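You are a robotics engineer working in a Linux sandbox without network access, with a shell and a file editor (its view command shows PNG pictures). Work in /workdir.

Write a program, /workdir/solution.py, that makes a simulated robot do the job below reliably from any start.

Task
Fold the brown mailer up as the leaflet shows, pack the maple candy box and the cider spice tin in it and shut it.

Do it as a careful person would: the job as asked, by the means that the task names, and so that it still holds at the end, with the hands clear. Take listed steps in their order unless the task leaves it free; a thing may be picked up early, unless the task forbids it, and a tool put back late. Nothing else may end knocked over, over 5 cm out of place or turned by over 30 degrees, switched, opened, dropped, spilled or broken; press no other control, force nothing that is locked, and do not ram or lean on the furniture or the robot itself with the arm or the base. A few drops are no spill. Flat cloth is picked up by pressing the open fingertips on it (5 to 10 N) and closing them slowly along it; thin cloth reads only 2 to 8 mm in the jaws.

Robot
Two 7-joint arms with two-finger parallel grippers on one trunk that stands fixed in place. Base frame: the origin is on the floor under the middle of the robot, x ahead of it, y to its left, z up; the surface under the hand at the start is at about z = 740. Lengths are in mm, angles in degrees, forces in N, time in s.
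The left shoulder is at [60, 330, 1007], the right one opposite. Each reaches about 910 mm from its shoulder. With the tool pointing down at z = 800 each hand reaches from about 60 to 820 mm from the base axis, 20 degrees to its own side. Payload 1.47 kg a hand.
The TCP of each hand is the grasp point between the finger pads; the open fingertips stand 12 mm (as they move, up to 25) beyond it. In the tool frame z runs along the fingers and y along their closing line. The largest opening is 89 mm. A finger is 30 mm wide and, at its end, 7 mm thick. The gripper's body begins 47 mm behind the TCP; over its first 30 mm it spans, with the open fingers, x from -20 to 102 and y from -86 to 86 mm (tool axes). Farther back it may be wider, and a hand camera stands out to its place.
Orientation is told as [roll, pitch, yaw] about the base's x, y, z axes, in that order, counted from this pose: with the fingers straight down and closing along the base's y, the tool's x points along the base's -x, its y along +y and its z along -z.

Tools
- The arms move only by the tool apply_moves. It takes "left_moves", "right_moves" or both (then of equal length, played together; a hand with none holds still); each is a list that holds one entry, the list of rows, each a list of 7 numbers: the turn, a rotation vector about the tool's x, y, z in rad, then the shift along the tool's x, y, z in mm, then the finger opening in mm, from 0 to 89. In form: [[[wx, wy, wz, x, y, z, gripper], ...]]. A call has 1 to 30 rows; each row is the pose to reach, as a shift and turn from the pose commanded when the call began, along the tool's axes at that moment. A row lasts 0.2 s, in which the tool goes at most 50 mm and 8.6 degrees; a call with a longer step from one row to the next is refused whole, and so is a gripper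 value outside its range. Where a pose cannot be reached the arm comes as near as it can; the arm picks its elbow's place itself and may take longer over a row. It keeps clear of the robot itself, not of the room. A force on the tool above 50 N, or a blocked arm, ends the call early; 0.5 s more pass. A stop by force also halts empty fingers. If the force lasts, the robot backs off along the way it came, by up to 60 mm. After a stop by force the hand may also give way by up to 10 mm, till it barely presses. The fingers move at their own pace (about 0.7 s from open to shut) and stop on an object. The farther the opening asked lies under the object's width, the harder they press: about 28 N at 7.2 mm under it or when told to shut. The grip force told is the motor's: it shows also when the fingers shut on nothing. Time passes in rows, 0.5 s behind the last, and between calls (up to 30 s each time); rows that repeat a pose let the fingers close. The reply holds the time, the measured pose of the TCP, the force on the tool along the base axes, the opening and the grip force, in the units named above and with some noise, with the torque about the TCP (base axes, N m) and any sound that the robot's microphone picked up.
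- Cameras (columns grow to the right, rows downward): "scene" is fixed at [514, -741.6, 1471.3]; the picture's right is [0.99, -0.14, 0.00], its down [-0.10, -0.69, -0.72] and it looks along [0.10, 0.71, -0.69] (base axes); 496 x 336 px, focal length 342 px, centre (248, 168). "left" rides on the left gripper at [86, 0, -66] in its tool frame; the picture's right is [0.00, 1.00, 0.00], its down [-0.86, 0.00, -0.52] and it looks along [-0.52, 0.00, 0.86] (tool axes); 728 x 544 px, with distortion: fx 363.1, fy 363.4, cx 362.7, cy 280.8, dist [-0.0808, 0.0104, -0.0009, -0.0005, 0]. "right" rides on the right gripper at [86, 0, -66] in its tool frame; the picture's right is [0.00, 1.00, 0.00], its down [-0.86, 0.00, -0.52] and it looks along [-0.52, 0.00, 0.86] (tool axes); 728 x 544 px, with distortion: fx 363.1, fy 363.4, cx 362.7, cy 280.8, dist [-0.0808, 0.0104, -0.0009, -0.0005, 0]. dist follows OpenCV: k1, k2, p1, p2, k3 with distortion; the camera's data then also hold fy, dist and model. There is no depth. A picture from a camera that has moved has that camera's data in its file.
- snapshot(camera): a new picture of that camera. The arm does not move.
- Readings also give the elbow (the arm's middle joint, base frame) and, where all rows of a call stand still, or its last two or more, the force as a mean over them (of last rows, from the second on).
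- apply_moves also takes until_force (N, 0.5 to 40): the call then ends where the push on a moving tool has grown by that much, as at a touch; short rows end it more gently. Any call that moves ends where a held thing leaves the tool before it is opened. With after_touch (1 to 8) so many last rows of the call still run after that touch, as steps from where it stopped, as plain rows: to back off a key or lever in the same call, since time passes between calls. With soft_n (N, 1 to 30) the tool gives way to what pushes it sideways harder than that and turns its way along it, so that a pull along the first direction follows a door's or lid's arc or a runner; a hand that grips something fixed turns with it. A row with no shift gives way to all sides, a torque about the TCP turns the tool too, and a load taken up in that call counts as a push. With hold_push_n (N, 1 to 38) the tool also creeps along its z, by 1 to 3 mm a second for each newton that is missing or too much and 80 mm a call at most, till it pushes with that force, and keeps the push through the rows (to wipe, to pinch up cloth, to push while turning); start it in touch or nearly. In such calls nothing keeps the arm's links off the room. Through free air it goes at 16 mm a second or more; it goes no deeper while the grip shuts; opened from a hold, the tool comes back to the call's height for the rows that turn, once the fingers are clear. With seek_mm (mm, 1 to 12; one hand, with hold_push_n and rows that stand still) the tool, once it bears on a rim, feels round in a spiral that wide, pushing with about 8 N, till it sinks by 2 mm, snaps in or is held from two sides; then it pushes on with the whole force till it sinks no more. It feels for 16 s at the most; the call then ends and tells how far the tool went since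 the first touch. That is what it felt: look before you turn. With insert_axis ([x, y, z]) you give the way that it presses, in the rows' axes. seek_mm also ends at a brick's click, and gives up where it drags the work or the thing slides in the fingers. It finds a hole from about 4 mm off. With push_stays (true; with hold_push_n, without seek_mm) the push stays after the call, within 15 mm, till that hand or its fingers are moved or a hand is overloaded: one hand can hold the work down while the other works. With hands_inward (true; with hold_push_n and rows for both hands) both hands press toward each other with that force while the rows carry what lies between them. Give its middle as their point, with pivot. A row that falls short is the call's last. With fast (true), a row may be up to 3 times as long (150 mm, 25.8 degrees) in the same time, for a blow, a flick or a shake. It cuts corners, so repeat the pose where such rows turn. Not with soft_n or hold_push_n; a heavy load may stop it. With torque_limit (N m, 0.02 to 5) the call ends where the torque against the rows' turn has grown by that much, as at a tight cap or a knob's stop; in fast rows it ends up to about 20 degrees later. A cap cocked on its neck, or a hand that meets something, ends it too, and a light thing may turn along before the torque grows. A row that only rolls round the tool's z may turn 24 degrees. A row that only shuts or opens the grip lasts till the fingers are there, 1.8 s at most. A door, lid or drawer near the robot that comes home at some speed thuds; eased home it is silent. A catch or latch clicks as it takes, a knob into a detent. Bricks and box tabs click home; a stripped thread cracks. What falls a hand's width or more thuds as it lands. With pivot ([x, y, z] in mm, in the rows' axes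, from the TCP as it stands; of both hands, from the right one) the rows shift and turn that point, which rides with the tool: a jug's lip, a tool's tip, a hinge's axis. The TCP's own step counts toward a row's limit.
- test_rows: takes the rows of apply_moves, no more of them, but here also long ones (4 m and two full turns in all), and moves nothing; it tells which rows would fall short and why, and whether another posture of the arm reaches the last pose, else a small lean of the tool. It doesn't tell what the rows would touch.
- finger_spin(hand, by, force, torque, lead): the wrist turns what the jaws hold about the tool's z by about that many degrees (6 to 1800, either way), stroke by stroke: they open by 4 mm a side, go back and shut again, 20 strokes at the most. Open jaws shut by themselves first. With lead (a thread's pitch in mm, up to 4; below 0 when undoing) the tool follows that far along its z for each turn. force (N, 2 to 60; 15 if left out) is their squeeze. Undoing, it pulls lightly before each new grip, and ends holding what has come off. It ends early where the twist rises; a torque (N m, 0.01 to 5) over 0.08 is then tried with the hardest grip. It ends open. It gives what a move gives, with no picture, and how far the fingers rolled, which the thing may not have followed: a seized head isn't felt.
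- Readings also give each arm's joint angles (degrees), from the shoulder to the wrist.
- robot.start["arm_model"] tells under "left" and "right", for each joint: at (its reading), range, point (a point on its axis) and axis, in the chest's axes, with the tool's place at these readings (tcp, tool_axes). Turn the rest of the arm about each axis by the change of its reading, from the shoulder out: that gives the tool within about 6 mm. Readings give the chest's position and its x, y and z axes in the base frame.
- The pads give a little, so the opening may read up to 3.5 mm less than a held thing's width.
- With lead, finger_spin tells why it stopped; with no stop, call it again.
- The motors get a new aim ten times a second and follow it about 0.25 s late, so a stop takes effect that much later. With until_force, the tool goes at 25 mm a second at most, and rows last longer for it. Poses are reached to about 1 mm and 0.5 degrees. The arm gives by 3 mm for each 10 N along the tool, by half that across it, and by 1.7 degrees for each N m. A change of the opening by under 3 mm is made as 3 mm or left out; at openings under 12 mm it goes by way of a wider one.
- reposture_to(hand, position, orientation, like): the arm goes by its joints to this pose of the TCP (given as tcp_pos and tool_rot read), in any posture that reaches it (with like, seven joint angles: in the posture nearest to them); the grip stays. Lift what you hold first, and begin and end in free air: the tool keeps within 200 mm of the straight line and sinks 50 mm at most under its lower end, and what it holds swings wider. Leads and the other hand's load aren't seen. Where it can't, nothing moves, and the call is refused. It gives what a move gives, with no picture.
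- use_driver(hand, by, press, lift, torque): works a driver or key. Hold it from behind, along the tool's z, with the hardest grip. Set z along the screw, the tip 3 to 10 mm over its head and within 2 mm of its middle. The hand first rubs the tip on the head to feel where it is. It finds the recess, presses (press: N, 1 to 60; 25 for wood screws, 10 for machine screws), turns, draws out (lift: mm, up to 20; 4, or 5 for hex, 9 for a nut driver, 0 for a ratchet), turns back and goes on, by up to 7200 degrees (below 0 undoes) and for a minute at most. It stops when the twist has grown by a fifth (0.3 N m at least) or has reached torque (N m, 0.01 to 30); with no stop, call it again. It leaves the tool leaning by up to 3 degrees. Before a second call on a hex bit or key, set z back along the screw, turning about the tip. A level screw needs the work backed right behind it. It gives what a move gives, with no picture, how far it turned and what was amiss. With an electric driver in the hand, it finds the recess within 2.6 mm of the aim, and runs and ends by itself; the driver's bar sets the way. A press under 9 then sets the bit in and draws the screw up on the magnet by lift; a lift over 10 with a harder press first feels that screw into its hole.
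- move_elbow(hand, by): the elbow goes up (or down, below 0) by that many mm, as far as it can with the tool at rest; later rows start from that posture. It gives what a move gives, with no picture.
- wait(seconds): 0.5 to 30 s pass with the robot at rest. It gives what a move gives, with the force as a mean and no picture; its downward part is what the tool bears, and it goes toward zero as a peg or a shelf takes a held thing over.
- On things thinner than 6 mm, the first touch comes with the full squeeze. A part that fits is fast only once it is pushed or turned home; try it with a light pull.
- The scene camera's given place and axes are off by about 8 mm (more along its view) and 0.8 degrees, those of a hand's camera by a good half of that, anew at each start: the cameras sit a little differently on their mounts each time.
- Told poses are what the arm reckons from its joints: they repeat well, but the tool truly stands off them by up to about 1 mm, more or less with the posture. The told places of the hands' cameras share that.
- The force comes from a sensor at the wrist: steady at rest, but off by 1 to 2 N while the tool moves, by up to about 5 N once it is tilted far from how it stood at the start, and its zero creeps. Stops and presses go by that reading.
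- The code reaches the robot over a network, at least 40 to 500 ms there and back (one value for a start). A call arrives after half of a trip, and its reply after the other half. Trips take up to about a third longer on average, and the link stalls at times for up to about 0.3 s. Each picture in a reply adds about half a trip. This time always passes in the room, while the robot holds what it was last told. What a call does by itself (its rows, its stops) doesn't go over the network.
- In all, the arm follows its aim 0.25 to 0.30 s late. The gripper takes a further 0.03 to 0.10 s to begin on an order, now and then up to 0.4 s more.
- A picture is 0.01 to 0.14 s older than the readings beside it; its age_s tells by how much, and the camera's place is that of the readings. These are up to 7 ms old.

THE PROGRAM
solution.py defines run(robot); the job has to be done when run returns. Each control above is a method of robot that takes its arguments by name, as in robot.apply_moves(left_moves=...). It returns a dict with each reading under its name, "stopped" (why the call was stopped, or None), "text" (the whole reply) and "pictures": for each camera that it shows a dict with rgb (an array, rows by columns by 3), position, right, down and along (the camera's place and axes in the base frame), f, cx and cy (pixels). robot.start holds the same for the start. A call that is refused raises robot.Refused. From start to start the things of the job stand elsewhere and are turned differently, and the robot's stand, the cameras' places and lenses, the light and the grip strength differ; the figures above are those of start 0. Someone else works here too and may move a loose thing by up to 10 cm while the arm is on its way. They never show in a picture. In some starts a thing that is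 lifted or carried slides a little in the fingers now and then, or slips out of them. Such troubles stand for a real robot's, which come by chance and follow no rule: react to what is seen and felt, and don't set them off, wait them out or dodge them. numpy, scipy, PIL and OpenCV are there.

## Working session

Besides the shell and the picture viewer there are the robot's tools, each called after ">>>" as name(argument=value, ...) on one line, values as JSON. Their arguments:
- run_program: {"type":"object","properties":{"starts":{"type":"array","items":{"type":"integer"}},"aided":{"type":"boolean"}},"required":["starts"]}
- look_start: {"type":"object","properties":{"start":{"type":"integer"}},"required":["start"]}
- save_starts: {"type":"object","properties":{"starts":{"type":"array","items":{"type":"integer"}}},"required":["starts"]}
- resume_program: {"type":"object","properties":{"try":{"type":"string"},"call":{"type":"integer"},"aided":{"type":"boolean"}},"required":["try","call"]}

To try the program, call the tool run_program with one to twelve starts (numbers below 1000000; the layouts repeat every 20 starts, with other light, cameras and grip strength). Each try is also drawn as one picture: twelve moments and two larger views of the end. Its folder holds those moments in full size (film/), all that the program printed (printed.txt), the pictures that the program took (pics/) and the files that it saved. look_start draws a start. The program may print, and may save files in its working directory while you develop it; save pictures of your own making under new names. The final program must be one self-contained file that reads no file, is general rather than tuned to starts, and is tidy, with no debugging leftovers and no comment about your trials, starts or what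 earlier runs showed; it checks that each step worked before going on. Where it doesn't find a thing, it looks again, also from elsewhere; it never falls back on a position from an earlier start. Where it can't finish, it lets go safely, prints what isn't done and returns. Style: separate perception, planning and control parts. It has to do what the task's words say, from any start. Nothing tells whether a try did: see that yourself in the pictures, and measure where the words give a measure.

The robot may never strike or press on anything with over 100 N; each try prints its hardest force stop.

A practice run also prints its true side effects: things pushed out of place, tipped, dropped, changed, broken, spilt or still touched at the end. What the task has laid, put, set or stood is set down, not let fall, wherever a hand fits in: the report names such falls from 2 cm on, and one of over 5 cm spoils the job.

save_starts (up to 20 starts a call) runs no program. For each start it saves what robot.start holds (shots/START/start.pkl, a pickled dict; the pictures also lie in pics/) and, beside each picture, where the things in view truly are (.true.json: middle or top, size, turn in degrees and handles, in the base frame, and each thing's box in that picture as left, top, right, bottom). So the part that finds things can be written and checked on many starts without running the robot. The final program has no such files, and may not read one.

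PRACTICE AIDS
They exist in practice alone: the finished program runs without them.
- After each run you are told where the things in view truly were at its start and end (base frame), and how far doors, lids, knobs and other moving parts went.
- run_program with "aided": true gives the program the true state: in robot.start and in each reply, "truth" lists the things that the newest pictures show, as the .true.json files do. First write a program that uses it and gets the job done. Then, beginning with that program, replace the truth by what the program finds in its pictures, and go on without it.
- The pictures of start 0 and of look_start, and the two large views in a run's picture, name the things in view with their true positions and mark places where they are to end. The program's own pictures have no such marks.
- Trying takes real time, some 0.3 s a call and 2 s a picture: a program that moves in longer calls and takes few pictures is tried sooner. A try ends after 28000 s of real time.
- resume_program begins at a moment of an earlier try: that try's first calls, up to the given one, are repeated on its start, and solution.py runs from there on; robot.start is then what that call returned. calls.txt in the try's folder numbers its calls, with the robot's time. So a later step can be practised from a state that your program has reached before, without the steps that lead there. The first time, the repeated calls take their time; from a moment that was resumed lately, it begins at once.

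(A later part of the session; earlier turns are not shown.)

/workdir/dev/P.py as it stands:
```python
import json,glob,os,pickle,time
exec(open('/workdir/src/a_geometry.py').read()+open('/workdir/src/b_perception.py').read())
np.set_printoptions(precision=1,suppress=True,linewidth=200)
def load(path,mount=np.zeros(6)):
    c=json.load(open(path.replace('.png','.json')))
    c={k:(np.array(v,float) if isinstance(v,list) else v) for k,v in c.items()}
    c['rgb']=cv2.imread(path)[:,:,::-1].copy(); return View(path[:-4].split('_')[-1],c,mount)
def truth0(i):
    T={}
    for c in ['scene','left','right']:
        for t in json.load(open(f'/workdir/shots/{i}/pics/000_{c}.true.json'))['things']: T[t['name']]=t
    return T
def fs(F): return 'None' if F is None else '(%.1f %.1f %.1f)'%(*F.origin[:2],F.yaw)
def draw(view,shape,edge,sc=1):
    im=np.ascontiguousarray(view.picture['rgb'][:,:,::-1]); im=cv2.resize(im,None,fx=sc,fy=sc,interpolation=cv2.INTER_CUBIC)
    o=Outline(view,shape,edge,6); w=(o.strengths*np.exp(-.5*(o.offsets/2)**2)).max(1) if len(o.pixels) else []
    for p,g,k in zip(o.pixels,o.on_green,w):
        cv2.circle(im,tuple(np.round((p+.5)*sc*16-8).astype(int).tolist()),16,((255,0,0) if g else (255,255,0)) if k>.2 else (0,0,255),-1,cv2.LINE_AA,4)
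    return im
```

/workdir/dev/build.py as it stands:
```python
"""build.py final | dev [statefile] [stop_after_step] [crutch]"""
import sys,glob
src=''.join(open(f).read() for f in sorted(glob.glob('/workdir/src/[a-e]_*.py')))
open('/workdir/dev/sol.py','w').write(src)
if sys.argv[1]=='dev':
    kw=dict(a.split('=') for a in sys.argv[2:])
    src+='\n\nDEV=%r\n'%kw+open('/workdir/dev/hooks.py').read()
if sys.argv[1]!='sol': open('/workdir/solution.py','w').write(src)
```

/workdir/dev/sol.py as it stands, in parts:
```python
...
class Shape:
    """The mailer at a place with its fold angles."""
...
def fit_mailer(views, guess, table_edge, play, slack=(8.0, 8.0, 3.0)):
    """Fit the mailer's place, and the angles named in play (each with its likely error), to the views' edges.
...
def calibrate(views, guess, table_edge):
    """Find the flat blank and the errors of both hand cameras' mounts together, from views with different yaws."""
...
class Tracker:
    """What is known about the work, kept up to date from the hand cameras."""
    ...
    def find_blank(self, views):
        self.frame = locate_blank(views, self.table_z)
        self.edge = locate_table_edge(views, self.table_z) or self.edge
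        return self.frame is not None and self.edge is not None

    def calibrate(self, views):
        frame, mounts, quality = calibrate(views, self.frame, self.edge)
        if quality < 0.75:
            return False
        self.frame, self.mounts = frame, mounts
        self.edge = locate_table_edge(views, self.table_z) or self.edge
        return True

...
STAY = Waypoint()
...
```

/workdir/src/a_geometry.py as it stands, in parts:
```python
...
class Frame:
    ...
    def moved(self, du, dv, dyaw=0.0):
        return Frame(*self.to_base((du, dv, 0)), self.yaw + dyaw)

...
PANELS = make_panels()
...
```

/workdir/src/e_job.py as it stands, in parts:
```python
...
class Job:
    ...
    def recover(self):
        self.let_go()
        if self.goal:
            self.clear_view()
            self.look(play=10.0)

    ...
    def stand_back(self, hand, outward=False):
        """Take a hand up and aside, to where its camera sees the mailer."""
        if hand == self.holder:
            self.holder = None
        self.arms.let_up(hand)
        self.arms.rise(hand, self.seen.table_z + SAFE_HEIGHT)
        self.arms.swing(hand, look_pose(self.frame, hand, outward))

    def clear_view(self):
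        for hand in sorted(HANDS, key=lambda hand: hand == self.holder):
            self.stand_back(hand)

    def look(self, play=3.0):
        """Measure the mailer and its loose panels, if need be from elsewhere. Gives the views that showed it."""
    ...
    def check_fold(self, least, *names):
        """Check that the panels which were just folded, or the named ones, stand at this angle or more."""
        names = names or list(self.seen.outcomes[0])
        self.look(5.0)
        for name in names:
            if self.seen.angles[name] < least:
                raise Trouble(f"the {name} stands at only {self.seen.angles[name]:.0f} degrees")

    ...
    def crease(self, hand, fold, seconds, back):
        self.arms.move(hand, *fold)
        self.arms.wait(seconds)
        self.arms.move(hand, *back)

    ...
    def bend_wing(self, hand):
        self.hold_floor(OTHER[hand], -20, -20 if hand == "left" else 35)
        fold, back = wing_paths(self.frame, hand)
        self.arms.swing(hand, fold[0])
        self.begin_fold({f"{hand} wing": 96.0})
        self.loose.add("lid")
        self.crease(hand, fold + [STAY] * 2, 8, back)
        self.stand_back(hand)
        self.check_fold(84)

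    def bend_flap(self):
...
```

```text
truly, parts that move: brown mailer right inner wall turns from 90 (shut) to 0 (open) degrees: 0 at the start, 0 to 98.9 on the way, 87.6 at the end; brown mailer right wall top turns from 90 (shut) to 0 (open) degrees: 0 at the start, 0 to 98.9 on the way, 91.7 at the end; brown mailer right front ear turns from 90 (shut) to 0 (open) degrees: -0 at the start, -0 to 162.1 on the way, 89.5 at the end; brown mailer right outer wall turns from 90 (shut) to 0 (open) degrees: -0 at the start, -0 to 90.4 on the way, 89.5 at the end; brown mailer left front ear turns from 90 (shut) to 0 (open) degrees: -0 at the start, -0 to 156.1 on the way, 89.5 at the end; brown mailer right back ear turns from 90 (shut) to 0 (open) degrees: 0 at the start, 0 to 152 on the way, 89.5 at the end; brown mailer left wall top turns from 90 (shut) to 0 (open) degrees: 0 at the start, 0 to 98.5 on the way, 88.8 at the end; brown mailer left outer wall turns from 90 (shut) to 0 (open) degrees: -0 at the start, -0 to 89.9 on the way, 89.5 at the end
The mailer is folded, packed and shut.

start 103: the program ran to its end; ended at 646 s after 320 calls; force stops 0; side effects: none; picture: runs/052_start103/film.png
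truly, at the start (base frame, mm): brown mailer middle [528.0, -148.0, 741.0], turned -96.0 degrees; maple candy box middle [554.0, 262.0, 748.0], turned -92.0 degrees; brown mailer inside top [532.0, -148.0, 743.0], turned -96.0 degrees; cider spice tin middle [552.0, -414.0, 748.0], turned -131.0 degrees; brown mailer left inner wall middle [548.0, 45.0, 741.0], turned to 0.0 degrees (shut 90.0, open 0.0); brown mailer left front ear middle [459.0, -21.0, 741.0], turned to -0.0 degrees (shut 90.0, open 0.0); brown mailer left wall top middle [545.0, 13.0, 741.0], turned to 0.0 degrees (shut 90.0, open 0.0); brown mailer left outer wall middle [541.0, -20.0, 741.0], turned to -0.0 degrees (shut 90.0, open 0.0); brown mailer right front ear middle [434.0, -257.0, 741.0], turned to -0.0 degrees (shut 90.0, open 0.0); brown mailer left back ear middle [622.0, -38.0, 741.0], turned to 0.0 degrees (shut 90.0, open 0.0); brown mailer right outer wall middle [515.0, -275.0, 741.0], turned to -0.0 degrees (shut 90.0, open 0.0); brown mailer right wall top middle [512.0, -308.0, 741.0], turned to 0.0 degrees (shut 90.0, open 0.0); brown mailer front wall middle [445.0, -139.0, 741.0], turned to 0.0 degrees (shut 90.0, open 0.0); brown mailer right inner wall middle [508.0, -340.0, 741.0], turned to 0.0 degrees (shut 90.0, open 0.0); brown mailer right back ear middle [598.0, -274.0, 741.0], turned to 0.0 degrees (shut 90.0, open 0.0); brown mailer left lid wing middle [704.0, -57.0, 741.0], turned to 0.0 degrees (shut 90.0, open 0.0)
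truly, at the end (base frame, mm): brown mailer middle [468.0, -19.0, 741.0], turned -91.0 degrees; brown mailer right wall top middle [467.0, -114.0, 801.0], turned to 89.0 degrees (shut 90.0, open 0.0); brown mailer left wall top middle [470.0, 76.0, 801.0], turned to 88.7 degrees (shut 90.0, open 0.0); brown mailer right lid wing middle [468.0, -103.0, 778.0], turned to 97.4 degrees (shut 90.0, open 0.0); brown mailer left lid wing middle [470.0, 65.0, 778.0], turned to 97.3 degrees (shut 90.0, open 0.0); brown mailer right outer wall middle [467.0, -117.0, 771.0], turned to 89.5 degrees (shut 90.0, open 0.0); brown mailer left outer wall middle [470.0, 80.0, 771.0], turned to 89.5 degrees (shut 90.0, open 0.0); brown mailer right inner wall middle [467.0, -110.0, 772.0], turned to 90.3 degrees (shut 90.0, open 0.0); brown mailer left inner wall middle [469.0, 73.0, 772.0], turned to 90.6 degrees (shut 90.0, open 0.0); brown mailer right front ear middle [437.0, -114.0, 770.0], turned to 89.5 degrees (shut 90.0, open 0.0); brown mailer left front ear middle [439.0, 77.0, 770.0], turned to 89.5 degrees (shut 90.0, open 0.0); brown mailer lid middle [469.0, -19.0, 799.0], turned to 90.0 degrees (shut 90.0, open 0.0); brown mailer tuck flap middle [417.0, -18.0, 772.0], turned to 89.6 degrees (shut 90.0, open 0.0); brown mailer front wall middle [414.0, -18.0, 771.0], turned to 89.2 degrees (shut 90.0, open 0.0); brown mailer back wall middle [522.0, -19.0, 771.0], turned to 91.1 degrees (shut 90.0, open 0.0)
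truly, parts that move: brown mailer left inner wall turns from 90 (shut) to 0 (open) degrees: 0 at the start, 0 to 98.9 on the way, 90.6 at the end; brown mailer left front ear turns from 90 (shut) to 0 (open) degrees: -0 at the start, -0 to 156.8 on the way, 89.5 at the end; brown mailer left wall top turns from 90 (shut) to 0 (open) degrees: 0 at the start, 0 to 98.4 on the way, 88.7 at the end; brown mailer left outer wall turns from 90 (shut) to 0 (open) degrees: -0 at the start, -0 to 89.8 on the way, 89.5 at the end; brown mailer right front ear turns from 90 (shut) to 0 (open) degrees: -0 at the start, -0 to 161.4 on the way, 89.5 at the end; brown mailer left back ear turns from 90 (shut) to 0 (open) degrees: 0 at the start, 0 to 152.5 on the way, 89.5 at the end; brown mailer right outer wall turns from 90 (shut) to 0 (open) degrees: -0 at the start, -0 to 90.5 on the way, 89.5 at the end; brown mailer right wall top turns from 90 (shut) to 0 (open) degrees: 0 at the start, 0 to 97.8 on the way, 89 at the end
The mailer is folded, packed and shut.

start 104: the program ran to its end; ended at 648 s after 307 calls; force stops 0; side effects: none; picture: runs/052_start104/film.png
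truly, at the start (base frame, mm): brown mailer middle [568.0, 8.0, 741.0], turned -124.0 degrees; maple candy box middle [605.0, 337.0, 748.0], turned 84.0 degrees; brown mailer inside top [571.0, 5.0, 743.0], turned -124.0 degrees; cider spice tin middle [612.0, -307.0, 748.0], turned 161.0 degrees; brown mailer right inner wall middle [460.0, -153.0, 741.0], turned to 0.0 degrees (shut 90.0, open 0.0); brown mailer right wall top middle [478.0, -126.0, 741.0], turned to 0.0 degrees (shut 90.0, open 0.0); brown mailer right outer wall middle [497.0, -99.0, 741.0], turned to -0.0 degrees (shut 90.0, open 0.0); brown mailer left front ear middle [566.0, 152.0, 741.0], turned to -0.0 degrees (shut 90.0, open 0.0); brown mailer right front ear middle [434.0, -45.0, 741.0], turned to -0.0 degrees (shut 90.0, open 0.0); brown mailer right back ear middle [570.0, -137.0, 741.0], turned to 0.0 degrees (shut 90.0, open 0.0); brown mailer front wall middle [499.0, 54.0, 741.0], turned to 0.0 degrees (shut 90.0, open 0.0); brown mailer left outer wall middle [640.0, 114.0, 741.0], turned to -0.0 degrees (shut 90.0, open 0.0); brown mailer left wall top middle [658.0, 141.0, 741.0], turned to 0.0 degrees (shut 90.0, open 0.0); brown mailer left inner wall middle [676.0, 168.0, 741.0], turned to 0.0 degrees (shut 90.0, open 0.0); brown mailer right lid wing middle [645.0, -175.0, 741.0], turned to 0.0 degrees (shut 90.0, open 0.0); brown mailer back wall middle [637.0, -39.0, 741.0], turned to -0.0 degrees (shut 90.0, open 0.0)
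truly, at the end (base frame, mm): brown mailer middle [514.0, -21.0, 741.0], turned -91.0 degrees; brown mailer right wall top middle [512.0, -116.0, 801.0], turned to 89.0 degrees (shut 90.0, open 0.0); brown mailer left wall top middle [516.0, 74.0, 801.0], turned to 85.3 degrees (shut 90.0, open 0.0); brown mailer right lid wing middle [513.0, -105.0, 778.0], turned to 97.2 degrees (shut 90.0, open 0.0); brown mailer left lid wing middle [516.0, 63.0, 778.0], turned to 98.5 degrees (shut 90.0, open 0.0); brown mailer right outer wall middle [512.0, -120.0, 771.0], turned to 89.5 degrees (shut 90.0, open 0.0); brown mailer left outer wall middle [516.0, 77.0, 771.0], turned to 89.5 degrees (shut 90.0, open 0.0); brown mailer right inner wall middle [512.0, -112.0, 772.0], turned to 90.3 degrees (shut 90.0, open 0.0); brown mailer left inner wall middle [516.0, 70.0, 772.0], turned to 94.0 degrees (shut 90.0, open 0.0); brown mailer right front ear middle [482.0, -116.0, 770.0], turned to 89.5 degrees (shut 90.0, open 0.0); brown mailer left front ear middle [486.0, 75.0, 770.0], turned to 89.5 degrees (shut 90.0, open 0.0); brown mailer lid middle [515.0, -21.0, 800.0], turned to 89.9 degrees (shut 90.0, open 0.0); brown mailer tuck flap middle [463.0, -20.0, 773.0], turned to 89.7 degrees (shut 90.0, open 0.0); brown mailer front wall middle [460.0, -20.0, 771.0], turned to 89.2 degrees (shut 90.0, open 0.0); brown mailer back wall middle [568.0, -22.0, 771.0], turned to 91.1 degrees (shut 90.0, open 0.0)
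truly, parts that move: brown mailer right inner wall turns from 90 (shut) to 0 (open) degrees: 0 at the start, 0 to 98.9 on the way, 90.3 at the end; brown mailer right wall top turns from 90 (shut) to 0 (open) degrees: 0 at the start, 0 to 97.6 on the way, 89 at the end; brown mailer right outer wall turns from 90 (shut) to 0 (open) degrees: -0 at the start, -0 to 90.4 on the way, 89.5 at the end; brown mailer left front ear turns from 90 (shut) to 0 (open) degrees: -0 at the start, -0 to 156.3 on the way, 89.5 at the end; brown mailer right front ear turns from 90 (shut) to 0 (open) degrees: -0 at the start, -0 to 161.9 on the way, 89.5 at the end; brown mailer right back ear turns from 90 (shut) to 0 (open) degrees: 0 at the start, 0 to 150.3 on the way, 89.5 at the end; brown mailer front wall turns from 90 (shut) to 0 (open) degrees: 0 at the start, -1 to 130.6 on the way, 89.2 at the end; brown mailer left outer wall turns from 90 (shut) to 0 (open) degrees: -0 at the start, -0 to 89.7 on the way, 89.5 at the end
The mailer is folded, packed and shut.

start 105: the program ran to its end; ended at 684 s after 310 calls; force stops 0; side effects: none; picture: runs/052_start105/film.png
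truly, at the start (base frame, mm): brown mailer middle [575.0, -37.0, 741.0], turned -79.0 degrees; maple candy box middle [621.0, 294.0, 748.0], turned 175.0 degrees; brown mailer inside top [579.0, -37.0, 743.0], turned -79.0 degrees; cider spice tin middle [617.0, -342.0, 748.0], turned 114.0 degrees; brown mailer right inner wall middle [613.0, -227.0, 741.0], turned to 0.0 degrees (shut 90.0, open 0.0); brown mailer right wall top middle [607.0, -195.0, 741.0], turned to 0.0 degrees (shut 90.0, open 0.0); brown mailer left inner wall middle [537.0, 152.0, 741.0], turned to 0.0 degrees (shut 90.0, open 0.0); brown mailer right outer wall middle [600.0, -163.0, 741.0], turned to -0.0 degrees (shut 90.0, open 0.0); brown mailer left wall top middle [543.0, 120.0, 741.0], turned to 0.0 degrees (shut 90.0, open 0.0); brown mailer right front ear middle [518.0, -170.0, 741.0], turned to -0.0 degrees (shut 90.0, open 0.0); brown mailer left outer wall middle [550.0, 88.0, 741.0], turned to -0.0 degrees (shut 90.0, open 0.0); brown mailer left back ear middle [632.0, 95.0, 741.0], turned to 0.0 degrees (shut 90.0, open 0.0); brown mailer right back ear middle [679.0, -137.0, 741.0], turned to 0.0 degrees (shut 90.0, open 0.0); brown mailer left front ear middle [471.0, 63.0, 741.0], turned to -0.0 degrees (shut 90.0, open 0.0); brown mailer left lid wing middle [716.0, 102.0, 741.0], turned to 0.0 degrees (shut 90.0, open 0.0); brown mailer front wall middle [493.0, -54.0, 741.0], turned to 0.0 degrees (shut 90.0, open 0.0)
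truly, at the end (base frame, mm): brown mailer middle [517.0, -20.0, 741.0], turned -91.0 degrees; brown mailer right wall top middle [515.0, -116.0, 801.0], turned to 87.6 degrees (shut 90.0, open 0.0); brown mailer left wall top middle [519.0, 75.0, 801.0], turned to 87.7 degrees (shut 90.0, open 0.0); brown mailer right lid wing middle [516.0, -105.0, 777.0], turned to 96.6 degrees (shut 90.0, open 0.0); brown mailer left lid wing middle [519.0, 64.0, 777.0], turned to 96.6 degrees (shut 90.0, open 0.0); brown mailer right outer wall middle [515.0, -119.0, 771.0], turned to 89.5 degrees (shut 90.0, open 0.0); brown mailer left outer wall middle [519.0, 78.0, 771.0], turned to 89.5 degrees (shut 90.0, open 0.0); brown mailer right inner wall middle [515.0, -112.0, 772.0], turned to 91.7 degrees (shut 90.0, open 0.0); brown mailer left inner wall middle [519.0, 71.0, 772.0], turned to 91.6 degrees (shut 90.0, open 0.0); brown mailer left front ear middle [488.0, 75.0, 770.0], turned to 89.5 degrees (shut 90.0, open 0.0); brown mailer right front ear middle [485.0, -115.0, 770.0], turned to 89.5 degrees (shut 90.0, open 0.0); brown mailer lid middle [517.0, -20.0, 798.0], turned to 91.2 degrees (shut 90.0, open 0.0); brown mailer tuck flap middle [466.0, -20.0, 770.0], turned to 88.3 degrees (shut 90.0, open 0.0); brown mailer front wall middle [463.0, -19.0, 771.0], turned to 89.2 degrees (shut 90.0, open 0.0); brown mailer back wall middle [570.0, -21.0, 771.0], turned to 91.1 degrees (shut 90.0, open 0.0)
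truly, parts that move: brown mailer right inner wall turns from 90 (shut) to 0 (open) degrees: 0 at the start, 0 to 106.2 on the way, 91.7 at the end; brown mailer right wall top turns from 90 (shut) to 0 (open) degrees: 0 at the start, 0 to 87.8 on the way, 87.6 at the end; brown mailer left inner wall turns from 90 (shut) to 0 (open) degrees: 0 at the start, 0 to 98.9 on the way, 91.6 at the end; brown mailer right outer wall turns from 90 (shut) to 0 (open) degrees: -0 at the start, -0 to 90.5 on the way, 89.5 at the end; brown mailer left wall top turns from 90 (shut) to 0 (open) degrees: 0 at the start, 0 to 98.2 on the way, 87.7 at the end; brown mailer right front ear turns from 90 (shut) to 0 (open) degrees: -0 at the start, -0 to 162 on the way, 89.5 at the end; brown mailer left outer wall turns from 90 (shut) to 0 (open) degrees: -0 at the start, -0 to 90 on the way, 89.5 at the end; brown mailer left back ear turns from 90 (shut) to 0 (open) degrees: 0 at the start, 0 to 154 on the way, 89.5 at the end
The mailer is folded, packed and shut.

start 106: the program ran to its end; ended at 787 s after 342 calls; force stops 0; side effects: none; picture: runs/052_start106/film.png
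truly, at the start (base frame, mm): brown mailer middle [594.0, -68.0, 741.0], turned -80.0 degrees; maple candy box middle [563.0, 291.0, 748.0], turned -156.0 degrees; brown mailer inside top [598.0, -67.0, 743.0], turned -80.0 degrees; cider spice tin middle [605.0, -324.0, 748.0], turned 19.0 degrees; brown mailer right inner wall middle [629.0, -258.0, 741.0], turned to 0.0 degrees (shut 90.0, open 0.0); brown mailer right front ear middle [534.0, -200.0, 741.0], turned to -0.0 degrees (shut 90.0, open 0.0); brown mailer right wall top middle [623.0, -226.0, 741.0], turned to 0.0 degrees (shut 90.0, open 0.0); brown mailer right outer wall middle [617.0, -194.0, 741.0], turned to -0.0 degrees (shut 90.0, open 0.0); brown mailer left inner wall middle [559.0, 122.0, 741.0], turned to 0.0 degrees (shut 90.0, open 0.0); brown mailer left front ear middle [492.0, 34.0, 741.0], turned to -0.0 degrees (shut 90.0, open 0.0); brown mailer left wall top middle [565.0, 90.0, 741.0], turned to 0.0 degrees (shut 90.0, open 0.0); brown mailer left outer wall middle [571.0, 58.0, 741.0], turned to -0.0 degrees (shut 90.0, open 0.0); brown mailer right back ear middle [696.0, -170.0, 741.0], turned to 0.0 degrees (shut 90.0, open 0.0); brown mailer front wall middle [512.0, -83.0, 741.0], turned to 0.0 degrees (shut 90.0, open 0.0); brown mailer left back ear middle [653.0, 63.0, 741.0], turned to 0.0 degrees (shut 90.0, open 0.0); brown mailer right lid wing middle [777.0, -145.0, 741.0], turned to 0.0 degrees (shut 90.0, open 0.0)
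truly, at the end (base frame, mm): brown mailer middle [514.0, -19.0, 741.0], turned -90.0 degrees; brown mailer left wall top middle [514.0, 76.0, 801.0], turned to 85.9 degrees (shut 90.0, open 0.0); brown mailer right wall top middle [514.0, -114.0, 801.0], turned to 88.3 degrees (shut 90.0, open 0.0); brown mailer left lid wing middle [515.0, 66.0, 777.0], turned to 96.9 degrees (shut 90.0, open 0.0); brown mailer right lid wing middle [514.0, -103.0, 777.0], turned to 98.3 degrees (shut 90.0, open 0.0); brown mailer left outer wall middle [514.0, 80.0, 771.0], turned to 89.5 degrees (shut 90.0, open 0.0); brown mailer right outer wall middle [514.0, -117.0, 771.0], turned to 89.5 degrees (shut 90.0, open 0.0); brown mailer left inner wall middle [514.0, 73.0, 772.0], turned to 93.4 degrees (shut 90.0, open 0.0); brown mailer right inner wall middle [514.0, -110.0, 772.0], turned to 91.0 degrees (shut 90.0, open 0.0); brown mailer left front ear middle [484.0, 76.0, 770.0], turned to 89.5 degrees (shut 90.0, open 0.0); brown mailer right front ear middle [483.0, -114.0, 770.0], turned to 89.5 degrees (shut 90.0, open 0.0); brown mailer lid middle [515.0, -19.0, 799.0], turned to 90.9 degrees (shut 90.0, open 0.0); brown mailer tuck flap middle [463.0, -19.0, 771.0], turned to 88.7 degrees (shut 90.0, open 0.0); brown mailer front wall middle [460.0, -19.0, 771.0], turned to 89.2 degrees (shut 90.0, open 0.0); brown mailer back wall middle [568.0, -19.0, 771.0], turned to 91.1 degrees (shut 90.0, open 0.0)
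truly, parts that move: brown mailer right inner wall turns from 90 (shut) to 0 (open) degrees: 0 at the start, 0 to 98.9 on the way, 91 at the end; brown mailer right front ear turns from 90 (shut) to 0 (open) degrees: -0 at the start, -0 to 163.3 on the way, 89.5 at the end; brown mailer right wall top turns from 90 (shut) to 0 (open) degrees: 0 at the start, 0 to 93.7 on the way, 88.3 at the end; brown mailer right outer wall turns from 90 (shut) to 0 (open) degrees: -0 at the start, -0 to 90.5 on the way, 89.5 at the end; brown mailer left inner wall turns from 90 (shut) to 0 (open) degrees: 0 at the start, 0 to 101.2 on the way, 93.4 at the end; brown mailer left front ear turns from 90 (shut) to 0 (open) degrees: -0 at the start, -0 to 157 on the way, 89.5 at the end; brown mailer left wall top turns from 90 (shut) to 0 (open) degrees: 0 at the start, 0 to 98.1 on the way, 85.9 at the end; brown mailer left outer wall turns from 90 (shut) to 0 (open) degrees: -0 at the start, -0 to 89.7 on the way, 89.5 at the end
Trying to bend the lid's right wing: the right wing stands at only 74 degrees.
The mailer is folded, packed and shut.

start 107: the program ran to its end; ended at 658 s after 309 calls; force stops 0; side effects: none; picture: runs/052_start107/film.png
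truly, at the start (base frame, mm): brown mailer middle [581.0, -79.0, 741.0], turned -113.0 degrees; maple candy box middle [533.0, 194.0, 748.0], turned 167.0 degrees; brown mailer inside top [585.0, -81.0, 743.0], turned -113.0 degrees; cider spice tin middle [530.0, -454.0, 748.0], turned 59.0 degrees; brown mailer left front ear middle [552.0, 62.0, 741.0], turned to -0.0 degrees (shut 90.0, open 0.0); brown mailer front wall middle [505.0, -47.0, 741.0], turned to 0.0 degrees (shut 90.0, open 0.0); brown mailer left outer wall middle [631.0, 39.0, 741.0], turned to -0.0 degrees (shut 90.0, open 0.0); brown mailer left wall top middle [644.0, 69.0, 741.0], turned to 0.0 degrees (shut 90.0, open 0.0); brown mailer left inner wall middle [657.0, 98.0, 741.0], turned to 0.0 degrees (shut 90.0, open 0.0); brown mailer right front ear middle [459.0, -156.0, 741.0], turned to -0.0 degrees (shut 90.0, open 0.0); brown mailer right inner wall middle [505.0, -257.0, 741.0], turned to 0.0 degrees (shut 90.0, open 0.0); brown mailer left back ear middle [703.0, -2.0, 741.0], turned to 0.0 degrees (shut 90.0, open 0.0); brown mailer right wall top middle [518.0, -227.0, 741.0], turned to 0.0 degrees (shut 90.0, open 0.0); brown mailer back wall middle [658.0, -112.0, 741.0], turned to -0.0 degrees (shut 90.0, open 0.0); brown mailer right outer wall middle [531.0, -197.0, 741.0], turned to -0.0 degrees (shut 90.0, open 0.0); brown mailer right back ear middle [610.0, -221.0, 741.0], turned to 0.0 degrees (shut 90.0, open 0.0)
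truly, at the end (base frame, mm): brown mailer middle [469.0, -21.0, 741.0], turned -91.0 degrees; brown mailer right wall top middle [468.0, -116.0, 801.0], turned to 89.2 degrees (shut 90.0, open 0.0); brown mailer left wall top middle [470.0, 74.0, 801.0], turned to 88.7 degrees (shut 90.0, open 0.0); brown mailer right lid wing middle [469.0, -106.0, 777.0], turned to 95.6 degrees (shut 90.0, open 0.0); brown mailer left lid wing middle [471.0, 64.0, 777.0], turned to 95.6 degrees (shut 90.0, open 0.0); brown mailer right outer wall middle [468.0, -120.0, 771.0], turned to 89.5 degrees (shut 90.0, open 0.0); brown mailer left outer wall middle [470.0, 77.0, 771.0], turned to 89.5 degrees (shut 90.0, open 0.0); brown mailer right inner wall middle [468.0, -113.0, 772.0], turned to 90.1 degrees (shut 90.0, open 0.0); brown mailer left inner wall middle [470.0, 70.0, 772.0], turned to 90.6 degrees (shut 90.0, open 0.0); brown mailer right front ear middle [437.0, -116.0, 770.0], turned to 89.5 degrees (shut 90.0, open 0.0); brown mailer left front ear middle [439.0, 74.0, 770.0], turned to 89.5 degrees (shut 90.0, open 0.0); brown mailer lid middle [469.0, -21.0, 798.0], turned to 91.2 degrees (shut 90.0, open 0.0); brown mailer tuck flap middle [417.0, -21.0, 770.0], turned to 88.3 degrees (shut 90.0, open 0.0); brown mailer front wall middle [414.0, -21.0, 771.0], turned to 89.2 degrees (shut 90.0, open 0.0); brown mailer back wall middle [522.0, -22.0, 771.0], turned to 91.1 degrees (shut 90.0, open 0.0)
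truly, parts that move: brown mailer left front ear turns from 90 (shut) to 0 (open) degrees: -0 at the start, -0 to 156.7 on the way, 89.5 at the end; brown mailer front wall turns from 90 (shut) to 0 (open) degrees: 0 at the start, -1 to 133.4 on the way, 89.2 at the end; brown mailer left outer wall turns from 90 (shut) to 0 (open) degrees: -0 at the start, -0 to 89.7 on the way, 89.5 at the end; brown mailer left wall top turns from 90 (shut) to 0 (open) degrees: 0 at the start, 0 to 98 on the way, 88.7 at the end; brown mailer left inner wall turns from 90 (shut) to 0 (open) degrees: 0 at the start, 0 to 98.9 on the way, 90.6 at the end; brown mailer right front ear turns from 90 (shut) to 0 (open) degrees: -0 at the start, -0 to 163.2 on the way, 89.5 at the end; brown mailer right inner wall turns from 90 (shut) to 0 (open) degrees: 0 at the start, 0 to 99.2 on the way, 90.1 at the end; brown mailer left back ear turns from 90 (shut) to 0 (open) degrees: 0 at the start, 0 to 149.9 on the way, 89.5 at the end
The mailer is folded, packed and shut.

start 108: the program ran to its end; ended at 642 s after 317 calls; force stops 0; side effects: none; picture: runs/052_start108/film.png
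truly, at the start (base frame, mm): brown mailer middle [570.0, 29.0, 741.0], turned -128.0 degrees; maple candy box middle [546.0, 337.0, 748.0], turned -35.0 degrees; brown mailer inside top [573.0, 27.0, 743.0], turned -128.0 degrees; cider spice tin middle [575.0, -349.0, 748.0], turned 69.0 degrees; brown mailer left front ear middle [578.0, 173.0, 741.0], turned to -0.0 degrees (shut 90.0, open 0.0); brown mailer front wall middle [504.0, 80.0, 741.0], turned to 0.0 degrees (shut 90.0, open 0.0); brown mailer left outer wall middle [648.0, 130.0, 741.0], turned to -0.0 degrees (shut 90.0, open 0.0); brown mailer left wall top middle [669.0, 156.0, 741.0], turned to 0.0 degrees (shut 90.0, open 0.0); brown mailer left inner wall middle [688.0, 182.0, 741.0], turned to 0.0 degrees (shut 90.0, open 0.0); brown mailer left back ear middle [708.0, 73.0, 741.0], turned to 0.0 degrees (shut 90.0, open 0.0); brown mailer right inner wall middle [452.0, -124.0, 741.0], turned to 0.0 degrees (shut 90.0, open 0.0); brown mailer right wall top middle [472.0, -98.0, 741.0], turned to 0.0 degrees (shut 90.0, open 0.0); brown mailer right front ear middle [433.0, -15.0, 741.0], turned to -0.0 degrees (shut 90.0, open 0.0); brown mailer right outer wall middle [492.0, -72.0, 741.0], turned to -0.0 degrees (shut 90.0, open 0.0); brown mailer back wall middle [636.0, -22.0, 741.0], turned to -0.0 degrees (shut 90.0, open 0.0); brown mailer right back ear middle [563.0, -115.0, 741.0], turned to 0.0 degrees (shut 90.0, open 0.0)
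truly, at the end (base frame, mm): brown mailer middle [465.0, -21.0, 741.0], turned -92.0 degrees; brown mailer left wall top middle [468.0, 74.0, 801.0], turned to 88.9 degrees (shut 90.0, open 0.0); brown mailer right wall top middle [463.0, -117.0, 801.0], turned to 89.9 degrees (shut 90.0, open 0.0); brown mailer left lid wing middle [467.0, 63.0, 779.0], turned to 96.5 degrees (shut 90.0, open 0.0); brown mailer right lid wing middle [463.0, -106.0, 779.0], turned to 96.4 degrees (shut 90.0, open 0.0); brown mailer left outer wall middle [468.0, 77.0, 771.0], turned to 89.5 degrees (shut 90.0, open 0.0); brown mailer right outer wall middle [463.0, -120.0, 771.0], turned to 89.5 degrees (shut 90.0, open 0.0); brown mailer left inner wall middle [468.0, 70.0, 772.0], turned to 90.4 degrees (shut 90.0, open 0.0); brown mailer right inner wall middle [463.0, -113.0, 772.0], turned to 89.4 degrees (shut 90.0, open 0.0); brown mailer left front ear middle [437.0, 74.0, 770.0], turned to 89.5 degrees (shut 90.0, open 0.0); brown mailer right front ear middle [432.0, -116.0, 770.0], turned to 89.5 degrees (shut 90.0, open 0.0); brown mailer lid middle [466.0, -21.0, 801.0], turned to 88.9 degrees (shut 90.0, open 0.0); brown mailer tuck flap middle [414.0, -20.0, 774.0], turned to 90.7 degrees (shut 90.0, open 0.0); brown mailer front wall middle [411.0, -20.0, 771.0], turned to 89.2 degrees (shut 90.0, open 0.0); brown mailer back wall middle [519.0, -23.0, 771.0], turned to 91.1 degrees (shut 90.0, open 0.0)
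truly, parts that move: brown mailer left front ear turns from 90 (shut) to 0 (open) degrees: -0 at the start, -0.1 to 161.3 on the way, 89.5 at the end; brown mailer front wall turns from 90 (shut) to 0 (open) degrees: 0 at the start, -1 to 133.1 on the way, 89.2 at the end; brown mailer left outer wall turns from 90 (shut) to 0 (open) degrees: -0 at the start, -0 to 89.6 on the way, 89.5 at the end; brown mailer left wall top turns from 90 (shut) to 0 (open) degrees: 0 at the start, 0 to 98 on the way, 88.9 at the end; brown mailer left inner wall turns from 90 (shut) to 0 (open) degrees: 0 at the start, 0 to 98.7 on the way, 90.4 at the end; brown mailer left back ear turns from 90 (shut) to 0 (open) degrees: 0 at the start, 0 to 153.1 on the way, 89.5 at the end; brown mailer right inner wall turns from 90 (shut) to 0 (open) degrees: 0 at the start, 0 to 98.9 on the way, 89.4 at the end; brown mailer right wall top turns from 90 (shut) to 0 (open) degrees: 0 at the start, 0 to 98 on the way, 89.9 at the end
The mailer is folded, packed and shut.

start 109: the program ran to its end; ended at 641 s after 311 calls; force stops 0; side effects: none; picture: runs/052_start109/film.png
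truly, at the start (base frame, mm): brown mailer middle [606.0, -49.0, 741.0], turned -72.0 degrees; maple candy box middle [577.0, 345.0, 748.0], turned 55.0 degrees; brown mailer inside top [610.0, -48.0, 743.0], turned -72.0 degrees; cider spice tin middle [612.0, -355.0, 748.0], turned -67.0 degrees; brown mailer left inner wall middle [547.0, 135.0, 741.0], turned to 0.0 degrees (shut 90.0, open 0.0); brown mailer left wall top middle [557.0, 104.0, 741.0], turned to 0.0 degrees (shut 90.0, open 0.0); brown mailer left back ear middle [648.0, 89.0, 741.0], turned to 0.0 degrees (shut 90.0, open 0.0); brown mailer left outer wall middle [567.0, 73.0, 741.0], turned to -0.0 degrees (shut 90.0, open 0.0); brown mailer left lid wing middle [731.0, 105.0, 741.0], turned to 0.0 degrees (shut 90.0, open 0.0); brown mailer right front ear middle [565.0, -187.0, 741.0], turned to -0.0 degrees (shut 90.0, open 0.0); brown mailer left front ear middle [492.0, 39.0, 741.0], turned to -0.0 degrees (shut 90.0, open 0.0); brown mailer front wall middle [527.0, -75.0, 741.0], turned to 0.0 degrees (shut 90.0, open 0.0); brown mailer back wall middle [686.0, -23.0, 741.0], turned to -0.0 degrees (shut 90.0, open 0.0); brown mailer right outer wall middle [646.0, -171.0, 741.0], turned to -0.0 degrees (shut 90.0, open 0.0); brown mailer right wall top middle [656.0, -202.0, 741.0], turned to 0.0 degrees (shut 90.0, open 0.0); brown mailer lid middle [764.0, 2.0, 741.0], turned to -0.0 degrees (shut 90.0, open 0.0)
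truly, at the end (base frame, mm): brown mailer middle [518.0, -21.0, 741.0], turned -91.0 degrees; brown mailer right wall top middle [516.0, -117.0, 801.0], turned to 87.9 degrees (shut 90.0, open 0.0); brown mailer left wall top middle [519.0, 74.0, 801.0], turned to 86.8 degrees (shut 90.0, open 0.0); brown mailer right lid wing middle [517.0, -106.0, 777.0], turned to 97.4 degrees (shut 90.0, open 0.0); brown mailer right outer wall middle [516.0, -120.0, 771.0], turned to 89.5 degrees (shut 90.0, open 0.0); brown mailer left lid wing middle [519.0, 62.0, 777.0], turned to 98.5 degrees (shut 90.0, open 0.0); brown mailer left outer wall middle [519.0, 77.0, 771.0], turned to 89.5 degrees (shut 90.0, open 0.0); brown mailer right inner wall middle [516.0, -113.0, 772.0], turned to 91.4 degrees (shut 90.0, open 0.0); brown mailer right front ear middle [486.0, -116.0, 770.0], turned to 89.5 degrees (shut 90.0, open 0.0); brown mailer left inner wall middle [519.0, 70.0, 772.0], turned to 92.5 degrees (shut 90.0, open 0.0); brown mailer left front ear middle [488.0, 74.0, 770.0], turned to 89.5 degrees (shut 90.0, open 0.0); brown mailer lid middle [518.0, -21.0, 799.0], turned to 90.8 degrees (shut 90.0, open 0.0); brown mailer tuck flap middle [466.0, -21.0, 771.0], turned to 88.8 degrees (shut 90.0, open 0.0); brown mailer front wall middle [463.0, -21.0, 771.0], turned to 89.2 degrees (shut 90.0, open 0.0); brown mailer back wall middle [571.0, -22.0, 771.0], turned to 91.1 degrees (shut 90.0, open 0.0)
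truly, parts that move: brown mailer left inner wall turns from 90 (shut) to 0 (open) degrees: 0 at the start, 0 to 98.9 on the way, 92.5 at the end; brown mailer left wall top turns from 90 (shut) to 0 (open) degrees: 0 at the start, 0 to 98.4 on the way, 86.8 at the end; brown mailer left back ear turns from 90 (shut) to 0 (open) degrees: 0 at the start, 0 to 152 on the way, 89.5 at the end; brown mailer left outer wall turns from 90 (shut) to 0 (open) degrees: -0 at the start, -0 to 89.8 on the way, 89.5 at the end; brown mailer left lid wing turns from 90 (shut) to 0 (open) degrees: 0 at the start, 0 to 165.5 on the way, 98.5 at the end; brown mailer right front ear turns from 90 (shut) to 0 (open) degrees: -0 at the start, -0 to 164.3 on the way, 89.5 at the end; brown mailer left front ear turns from 90 (shut) to 0 (open) degrees: -0 at the start, -0 to 155.5 on the way, 89.5 at the end; brown mailer front wall turns from 90 (shut) to 0 (open) degrees: 0 at the start, -1 to 131.4 on the way, 89.2 at the end
The mailer is folded, packed and shut.
```

```bash
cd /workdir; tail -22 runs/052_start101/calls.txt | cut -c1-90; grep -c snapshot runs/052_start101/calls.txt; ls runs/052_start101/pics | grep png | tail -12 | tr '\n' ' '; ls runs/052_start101
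```

```text
284 672.2 s apply_moves
285 672.5 s snapshot
286 673.0 s snapshot
287 679.6 s reposture_to
288 681.1 s apply_moves
289 686.0 s apply_moves
290 689.6 s apply_moves
291 692.3 s apply_moves
292 698.0 s wait
293 700.9 s apply_moves
294 701.9 s apply_moves
295 708.2 s reposture_to
296 709.7 s apply_moves
297 711.6 s apply_moves
298 712.8 s apply_moves
299 719.0 s reposture_to
300 721.3 s reposture_to
301 722.7 s apply_moves
302 723.0 s snapshot
303 723.5 s snapshot
304 726.5 s apply_moves
305 728.9 s reposture_to
72
297_right.png 300_left.png 301_right.png 304_right.png 306_right.png 308_right.png 320_left.png 321_right.png 329_left.png 330_right.png 347_left.png 348_right.png calls.txt
film
film.png
pics
printed.txt
solution.py
```

```bash
cd /workdir; cat > dev/endsheet.py <<'E'
import sys,glob,os
from PIL import Image, ImageDraw
rs=sorted(glob.glob(f'/workdir/runs/{sys.argv[1]}_*')); w,h=291,218
S=Image.new('RGB',(w*5,h*2*((len(rs)+4)//5)))
for k,r in enumerate(rs):
    fs=sorted(glob.glob(r+'/pics/*.png'))
    for j,f in enumerate((fs[-5],fs[-1])):
        im=Image.open(f).convert('RGB')
        if j==0: im=im.crop((328,0,728,300))
        im=im.resize((w,h),Image.LANCZOS); ImageDraw.Draw(im).text((3,3),r.split('_')[-1]+' '+os.path.basename(f)[:-4],fill=(255,255,0))
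        S.paste(im,(w*(k%5),h*(2*(k//5)+j)))
S.save('/workdir/pics/a.png')
E
python3 dev/endsheet.py 052
```

```text
(no output)
```

View /workdir/pics/a.png

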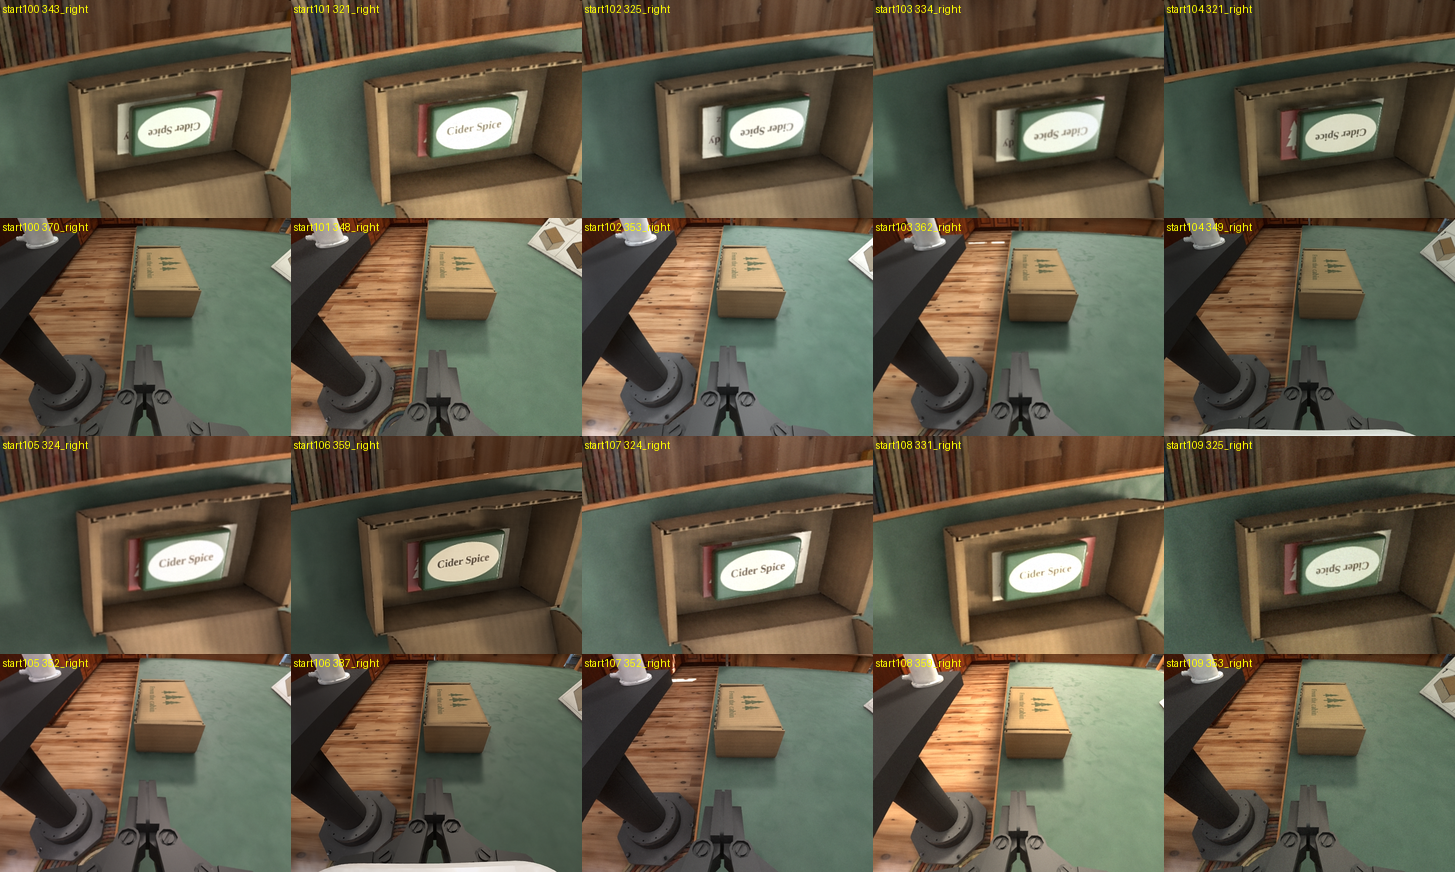

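```bash
cd /workdir/dev; cat > /tmp/w5.py <<'E'
import sys; sys.path.insert(0,'/workdir/dev')
from P import *
BOX={n:90. for n in PANELS if n not in('floor','lid','flap') and 'wing' not in n}
for run in ('052_start100','052_start106'):
    ps=[p for p in sorted(glob.glob(f'/workdir/runs/{run}/pics/*.png')) if '000_' not in p]
    T=Tracker(None); V=[load(p) for p in ps[:4]]; T.find_blank(V[:2]); T.calibrate(V)
    pairs=[(a,b) for a,b in zip(ps,ps[1:]) if 'left' in a and 'right' in b and 225<int(os.path.basename(a)[:3])<295]
    for a,b in pairs:
        V=[load(a,T.mounts['left']),load(b,T.mounts['right'])]; o=[]
        F=fit_mailer(V,Shape(T.edge.moved(80,-20),{**BOX,'left wing':97,'right wing':97}),T.edge,{}).shape.frame
        for g in (96,64,32,0):
            f=fit_mailer(V,Shape(F,{**BOX,'left wing':97,'right wing':g}),T.edge,{'left wing':5,'lid':5,'right wing':12})
            o.append('%d>%.0f l%.1f ev%.0f |'%(g,f.shape.angles['right wing'],f.shape.angles['lid'],f.evidence))
        print(run[-3:],os.path.basename(a)[:3],'Lz%.0f'%V[0].position[2],*o)
E
python3 /tmp/w5.py
```

```text
100 235 Lz1025 96>96 l0.0 ev341 | 64>64 l0.0 ev338 | 32>32 l0.0 ev328 | 0>0 l0.0 ev328 |
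100 245 Lz823 96>90 l-0.2 ev152 | 64>65 l-0.2 ev194 | 32>35 l-0.2 ev223 | 0>-2 l-0.1 ev362 |
100 255 Lz823 96>96 l0.0 ev340 | 64>74 l-0.2 ev372 | 32>32 l-0.2 ev291 | 0>1 l-0.1 ev255 |
100 261 Lz1026 96>96 l-0.3 ev613 | 64>72 l-0.3 ev576 | 32>29 l-0.4 ev509 | 0>1 l-0.4 ev465 |
100 270 Lz823 96>96 l0.0 ev336 | 64>75 l-0.2 ev355 | 32>32 l-0.1 ev280 | 0>1 l-0.1 ev240 |
100 280 Lz823 96>101 l0.2 ev323 | 64>74 l0.0 ev364 | 32>31 l0.0 ev293 | 0>1 l0.0 ev256 |
100 294 Lz1026 96>88 l2.8 ev120 | 64>61 l2.8 ev150 | 32>33 l2.8 ev125 | 0>-0 l2.8 ev130 |
106 232 Lz1028 96>95 l0.6 ev105 | 64>62 l0.6 ev141 | 32>31 l0.6 ev175 | 0>-1 l0.6 ev317 |
106 240 Lz1028 96>95 l0.8 ev105 | 64>64 l0.8 ev101 | 32>32 l0.8 ev93 | 0>-0 l0.8 ev91 |
106 250 Lz1027 96>97 l-0.8 ev348 | 64>64 l-0.8 ev343 | 32>32 l-0.8 ev341 | 0>-0 l-0.8 ev334 |
106 261 Lz825 96>97 l0.2 ev56 | 64>65 l0.2 ev91 | 32>30 l0.2 ev133 | 0>-0 l0.3 ev263 |
106 271 Lz825 96>98 l0.3 ev279 | 64>74 l0.1 ev319 | 32>32 l0.0 ev228 | 0>2 l0.0 ev193 |
106 277 Lz1028 96>97 l-0.2 ev621 | 64>72 l-0.2 ev566 | 32>30 l-0.3 ev507 | 0>1 l-0.3 ev463 |
106 285 Lz825 96>98 l0.4 ev284 | 64>75 l0.2 ev327 | 32>34 l0.2 ev239 | 0>1 l0.2 ev197 |
```

```bash
cd /workdir; python3 - <<'E'
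p='src/e_job.py'; s=open(p).read()
old='''        self.crease(hand, fold + [STAY] * 2, 8, back)
        self.stand_back(hand)
'''
assert old in s
s=s.replace(old,'''        self.crease(hand, fold + [STAY] * 2, 8, back)
        self.stand_back(hand)
        self.clear_view()
''')
s=s.replace('''        self.stand_back(hand)
        self.clear_view()
        self.check_fold(84)''','''        self.clear_view()
        self.check_fold(84)''')
open(p,'w').write(s)
E
grep -n -A9 "def bend_wing" src/e_job.py
cd dev; cat > /tmp/w6.py <<'E'
import sys; sys.path.insert(0,'/workdir/dev')
from P import *
BOX={n:90. for n in PANELS if n not in('floor','lid','flap') and 'wing' not in n}
for run,n in (('052_start100',261),('052_start106',277),('051_start2',253)):
    ps=[p for p in sorted(glob.glob(f'/workdir/runs/{run}/pics/*.png')) if '000_' not in p]
    T=Tracker(None); V=[load(p) for p in ps[:4]]; T.find_blank(V[:2]); T.calibrate(V)
    V=[load(f'/workdir/runs/{run}/pics/{n}_left.png',T.mounts['left']),load(f'/workdir/runs/{run}/pics/{n+1}_right.png',T.mounts['right'])]
    A={**BOX,'left wing':97,'right wing':97}; F=fit_mailer(V,Shape(T.edge.moved(80,-20),A),T.edge,{}).shape.frame
    for w in ('left wing','right wing'):
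        o=[]
        for g in (96,64,32,0):
            f=fit_mailer(V,Shape(F,{**A,w:g}),T.edge,{'left wing':5,'right wing':5,'lid':5,w:12})
            o.append('%d>%.0f ev%.0f |'%(g,f.shape.angles[w],f.evidence))
        print(run,'Lz%.0f'%V[0].position[2],w,*o)
E
python3 /tmp/w6.py
```

```text
364:    def bend_wing(self, hand):
365-        self.hold_floor(OTHER[hand], -20, -20 if hand == "left" else 35)
366-        fold, back = wing_paths(self.frame, hand)
367-        self.arms.swing(hand, fold[0])
368-        self.begin_fold({f"{hand} wing": 96.0})
369-        self.loose.add("lid")
370-        self.crease(hand, fold + [STAY] * 2, 8, back)
371-        self.clear_view()
372-        self.check_fold(84)
373-
052_start100 Lz1026 left wing 96>98 ev612 | 64>74 ev564 | 32>29 ev503 | 0>0 ev455 |
052_start100 Lz1026 right wing 96>96 ev613 | 64>72 ev576 | 32>29 ev509 | 0>1 ev465 |
052_start106 Lz1028 left wing 96>99 ev621 | 64>72 ev554 | 32>30 ev490 | 0>-1 ev453 |
052_start106 Lz1028 right wing 96>97 ev621 | 64>72 ev566 | 32>30 ev507 | 0>1 ev463 |
051_start2 Lz827 left wing 96>96 ev120 | 64>64 ev118 | 32>32 ev116 | 0>0 ev116 |
051_start2 Lz827 right wing 96>98 ev120 | 64>62 ev161 | 32>30 ev203 | 0>-3 ev345 |
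```

```bash
cd /workdir; python3 dev/build.py final; python3 -c "import ast;ast.parse(open('solution.py').read())"; cp solution.py dev/solution_053.py; md5sum solution.py
```

```text
7d834a8b49b3b2f7ae7f69738d172a30  solution.py
```

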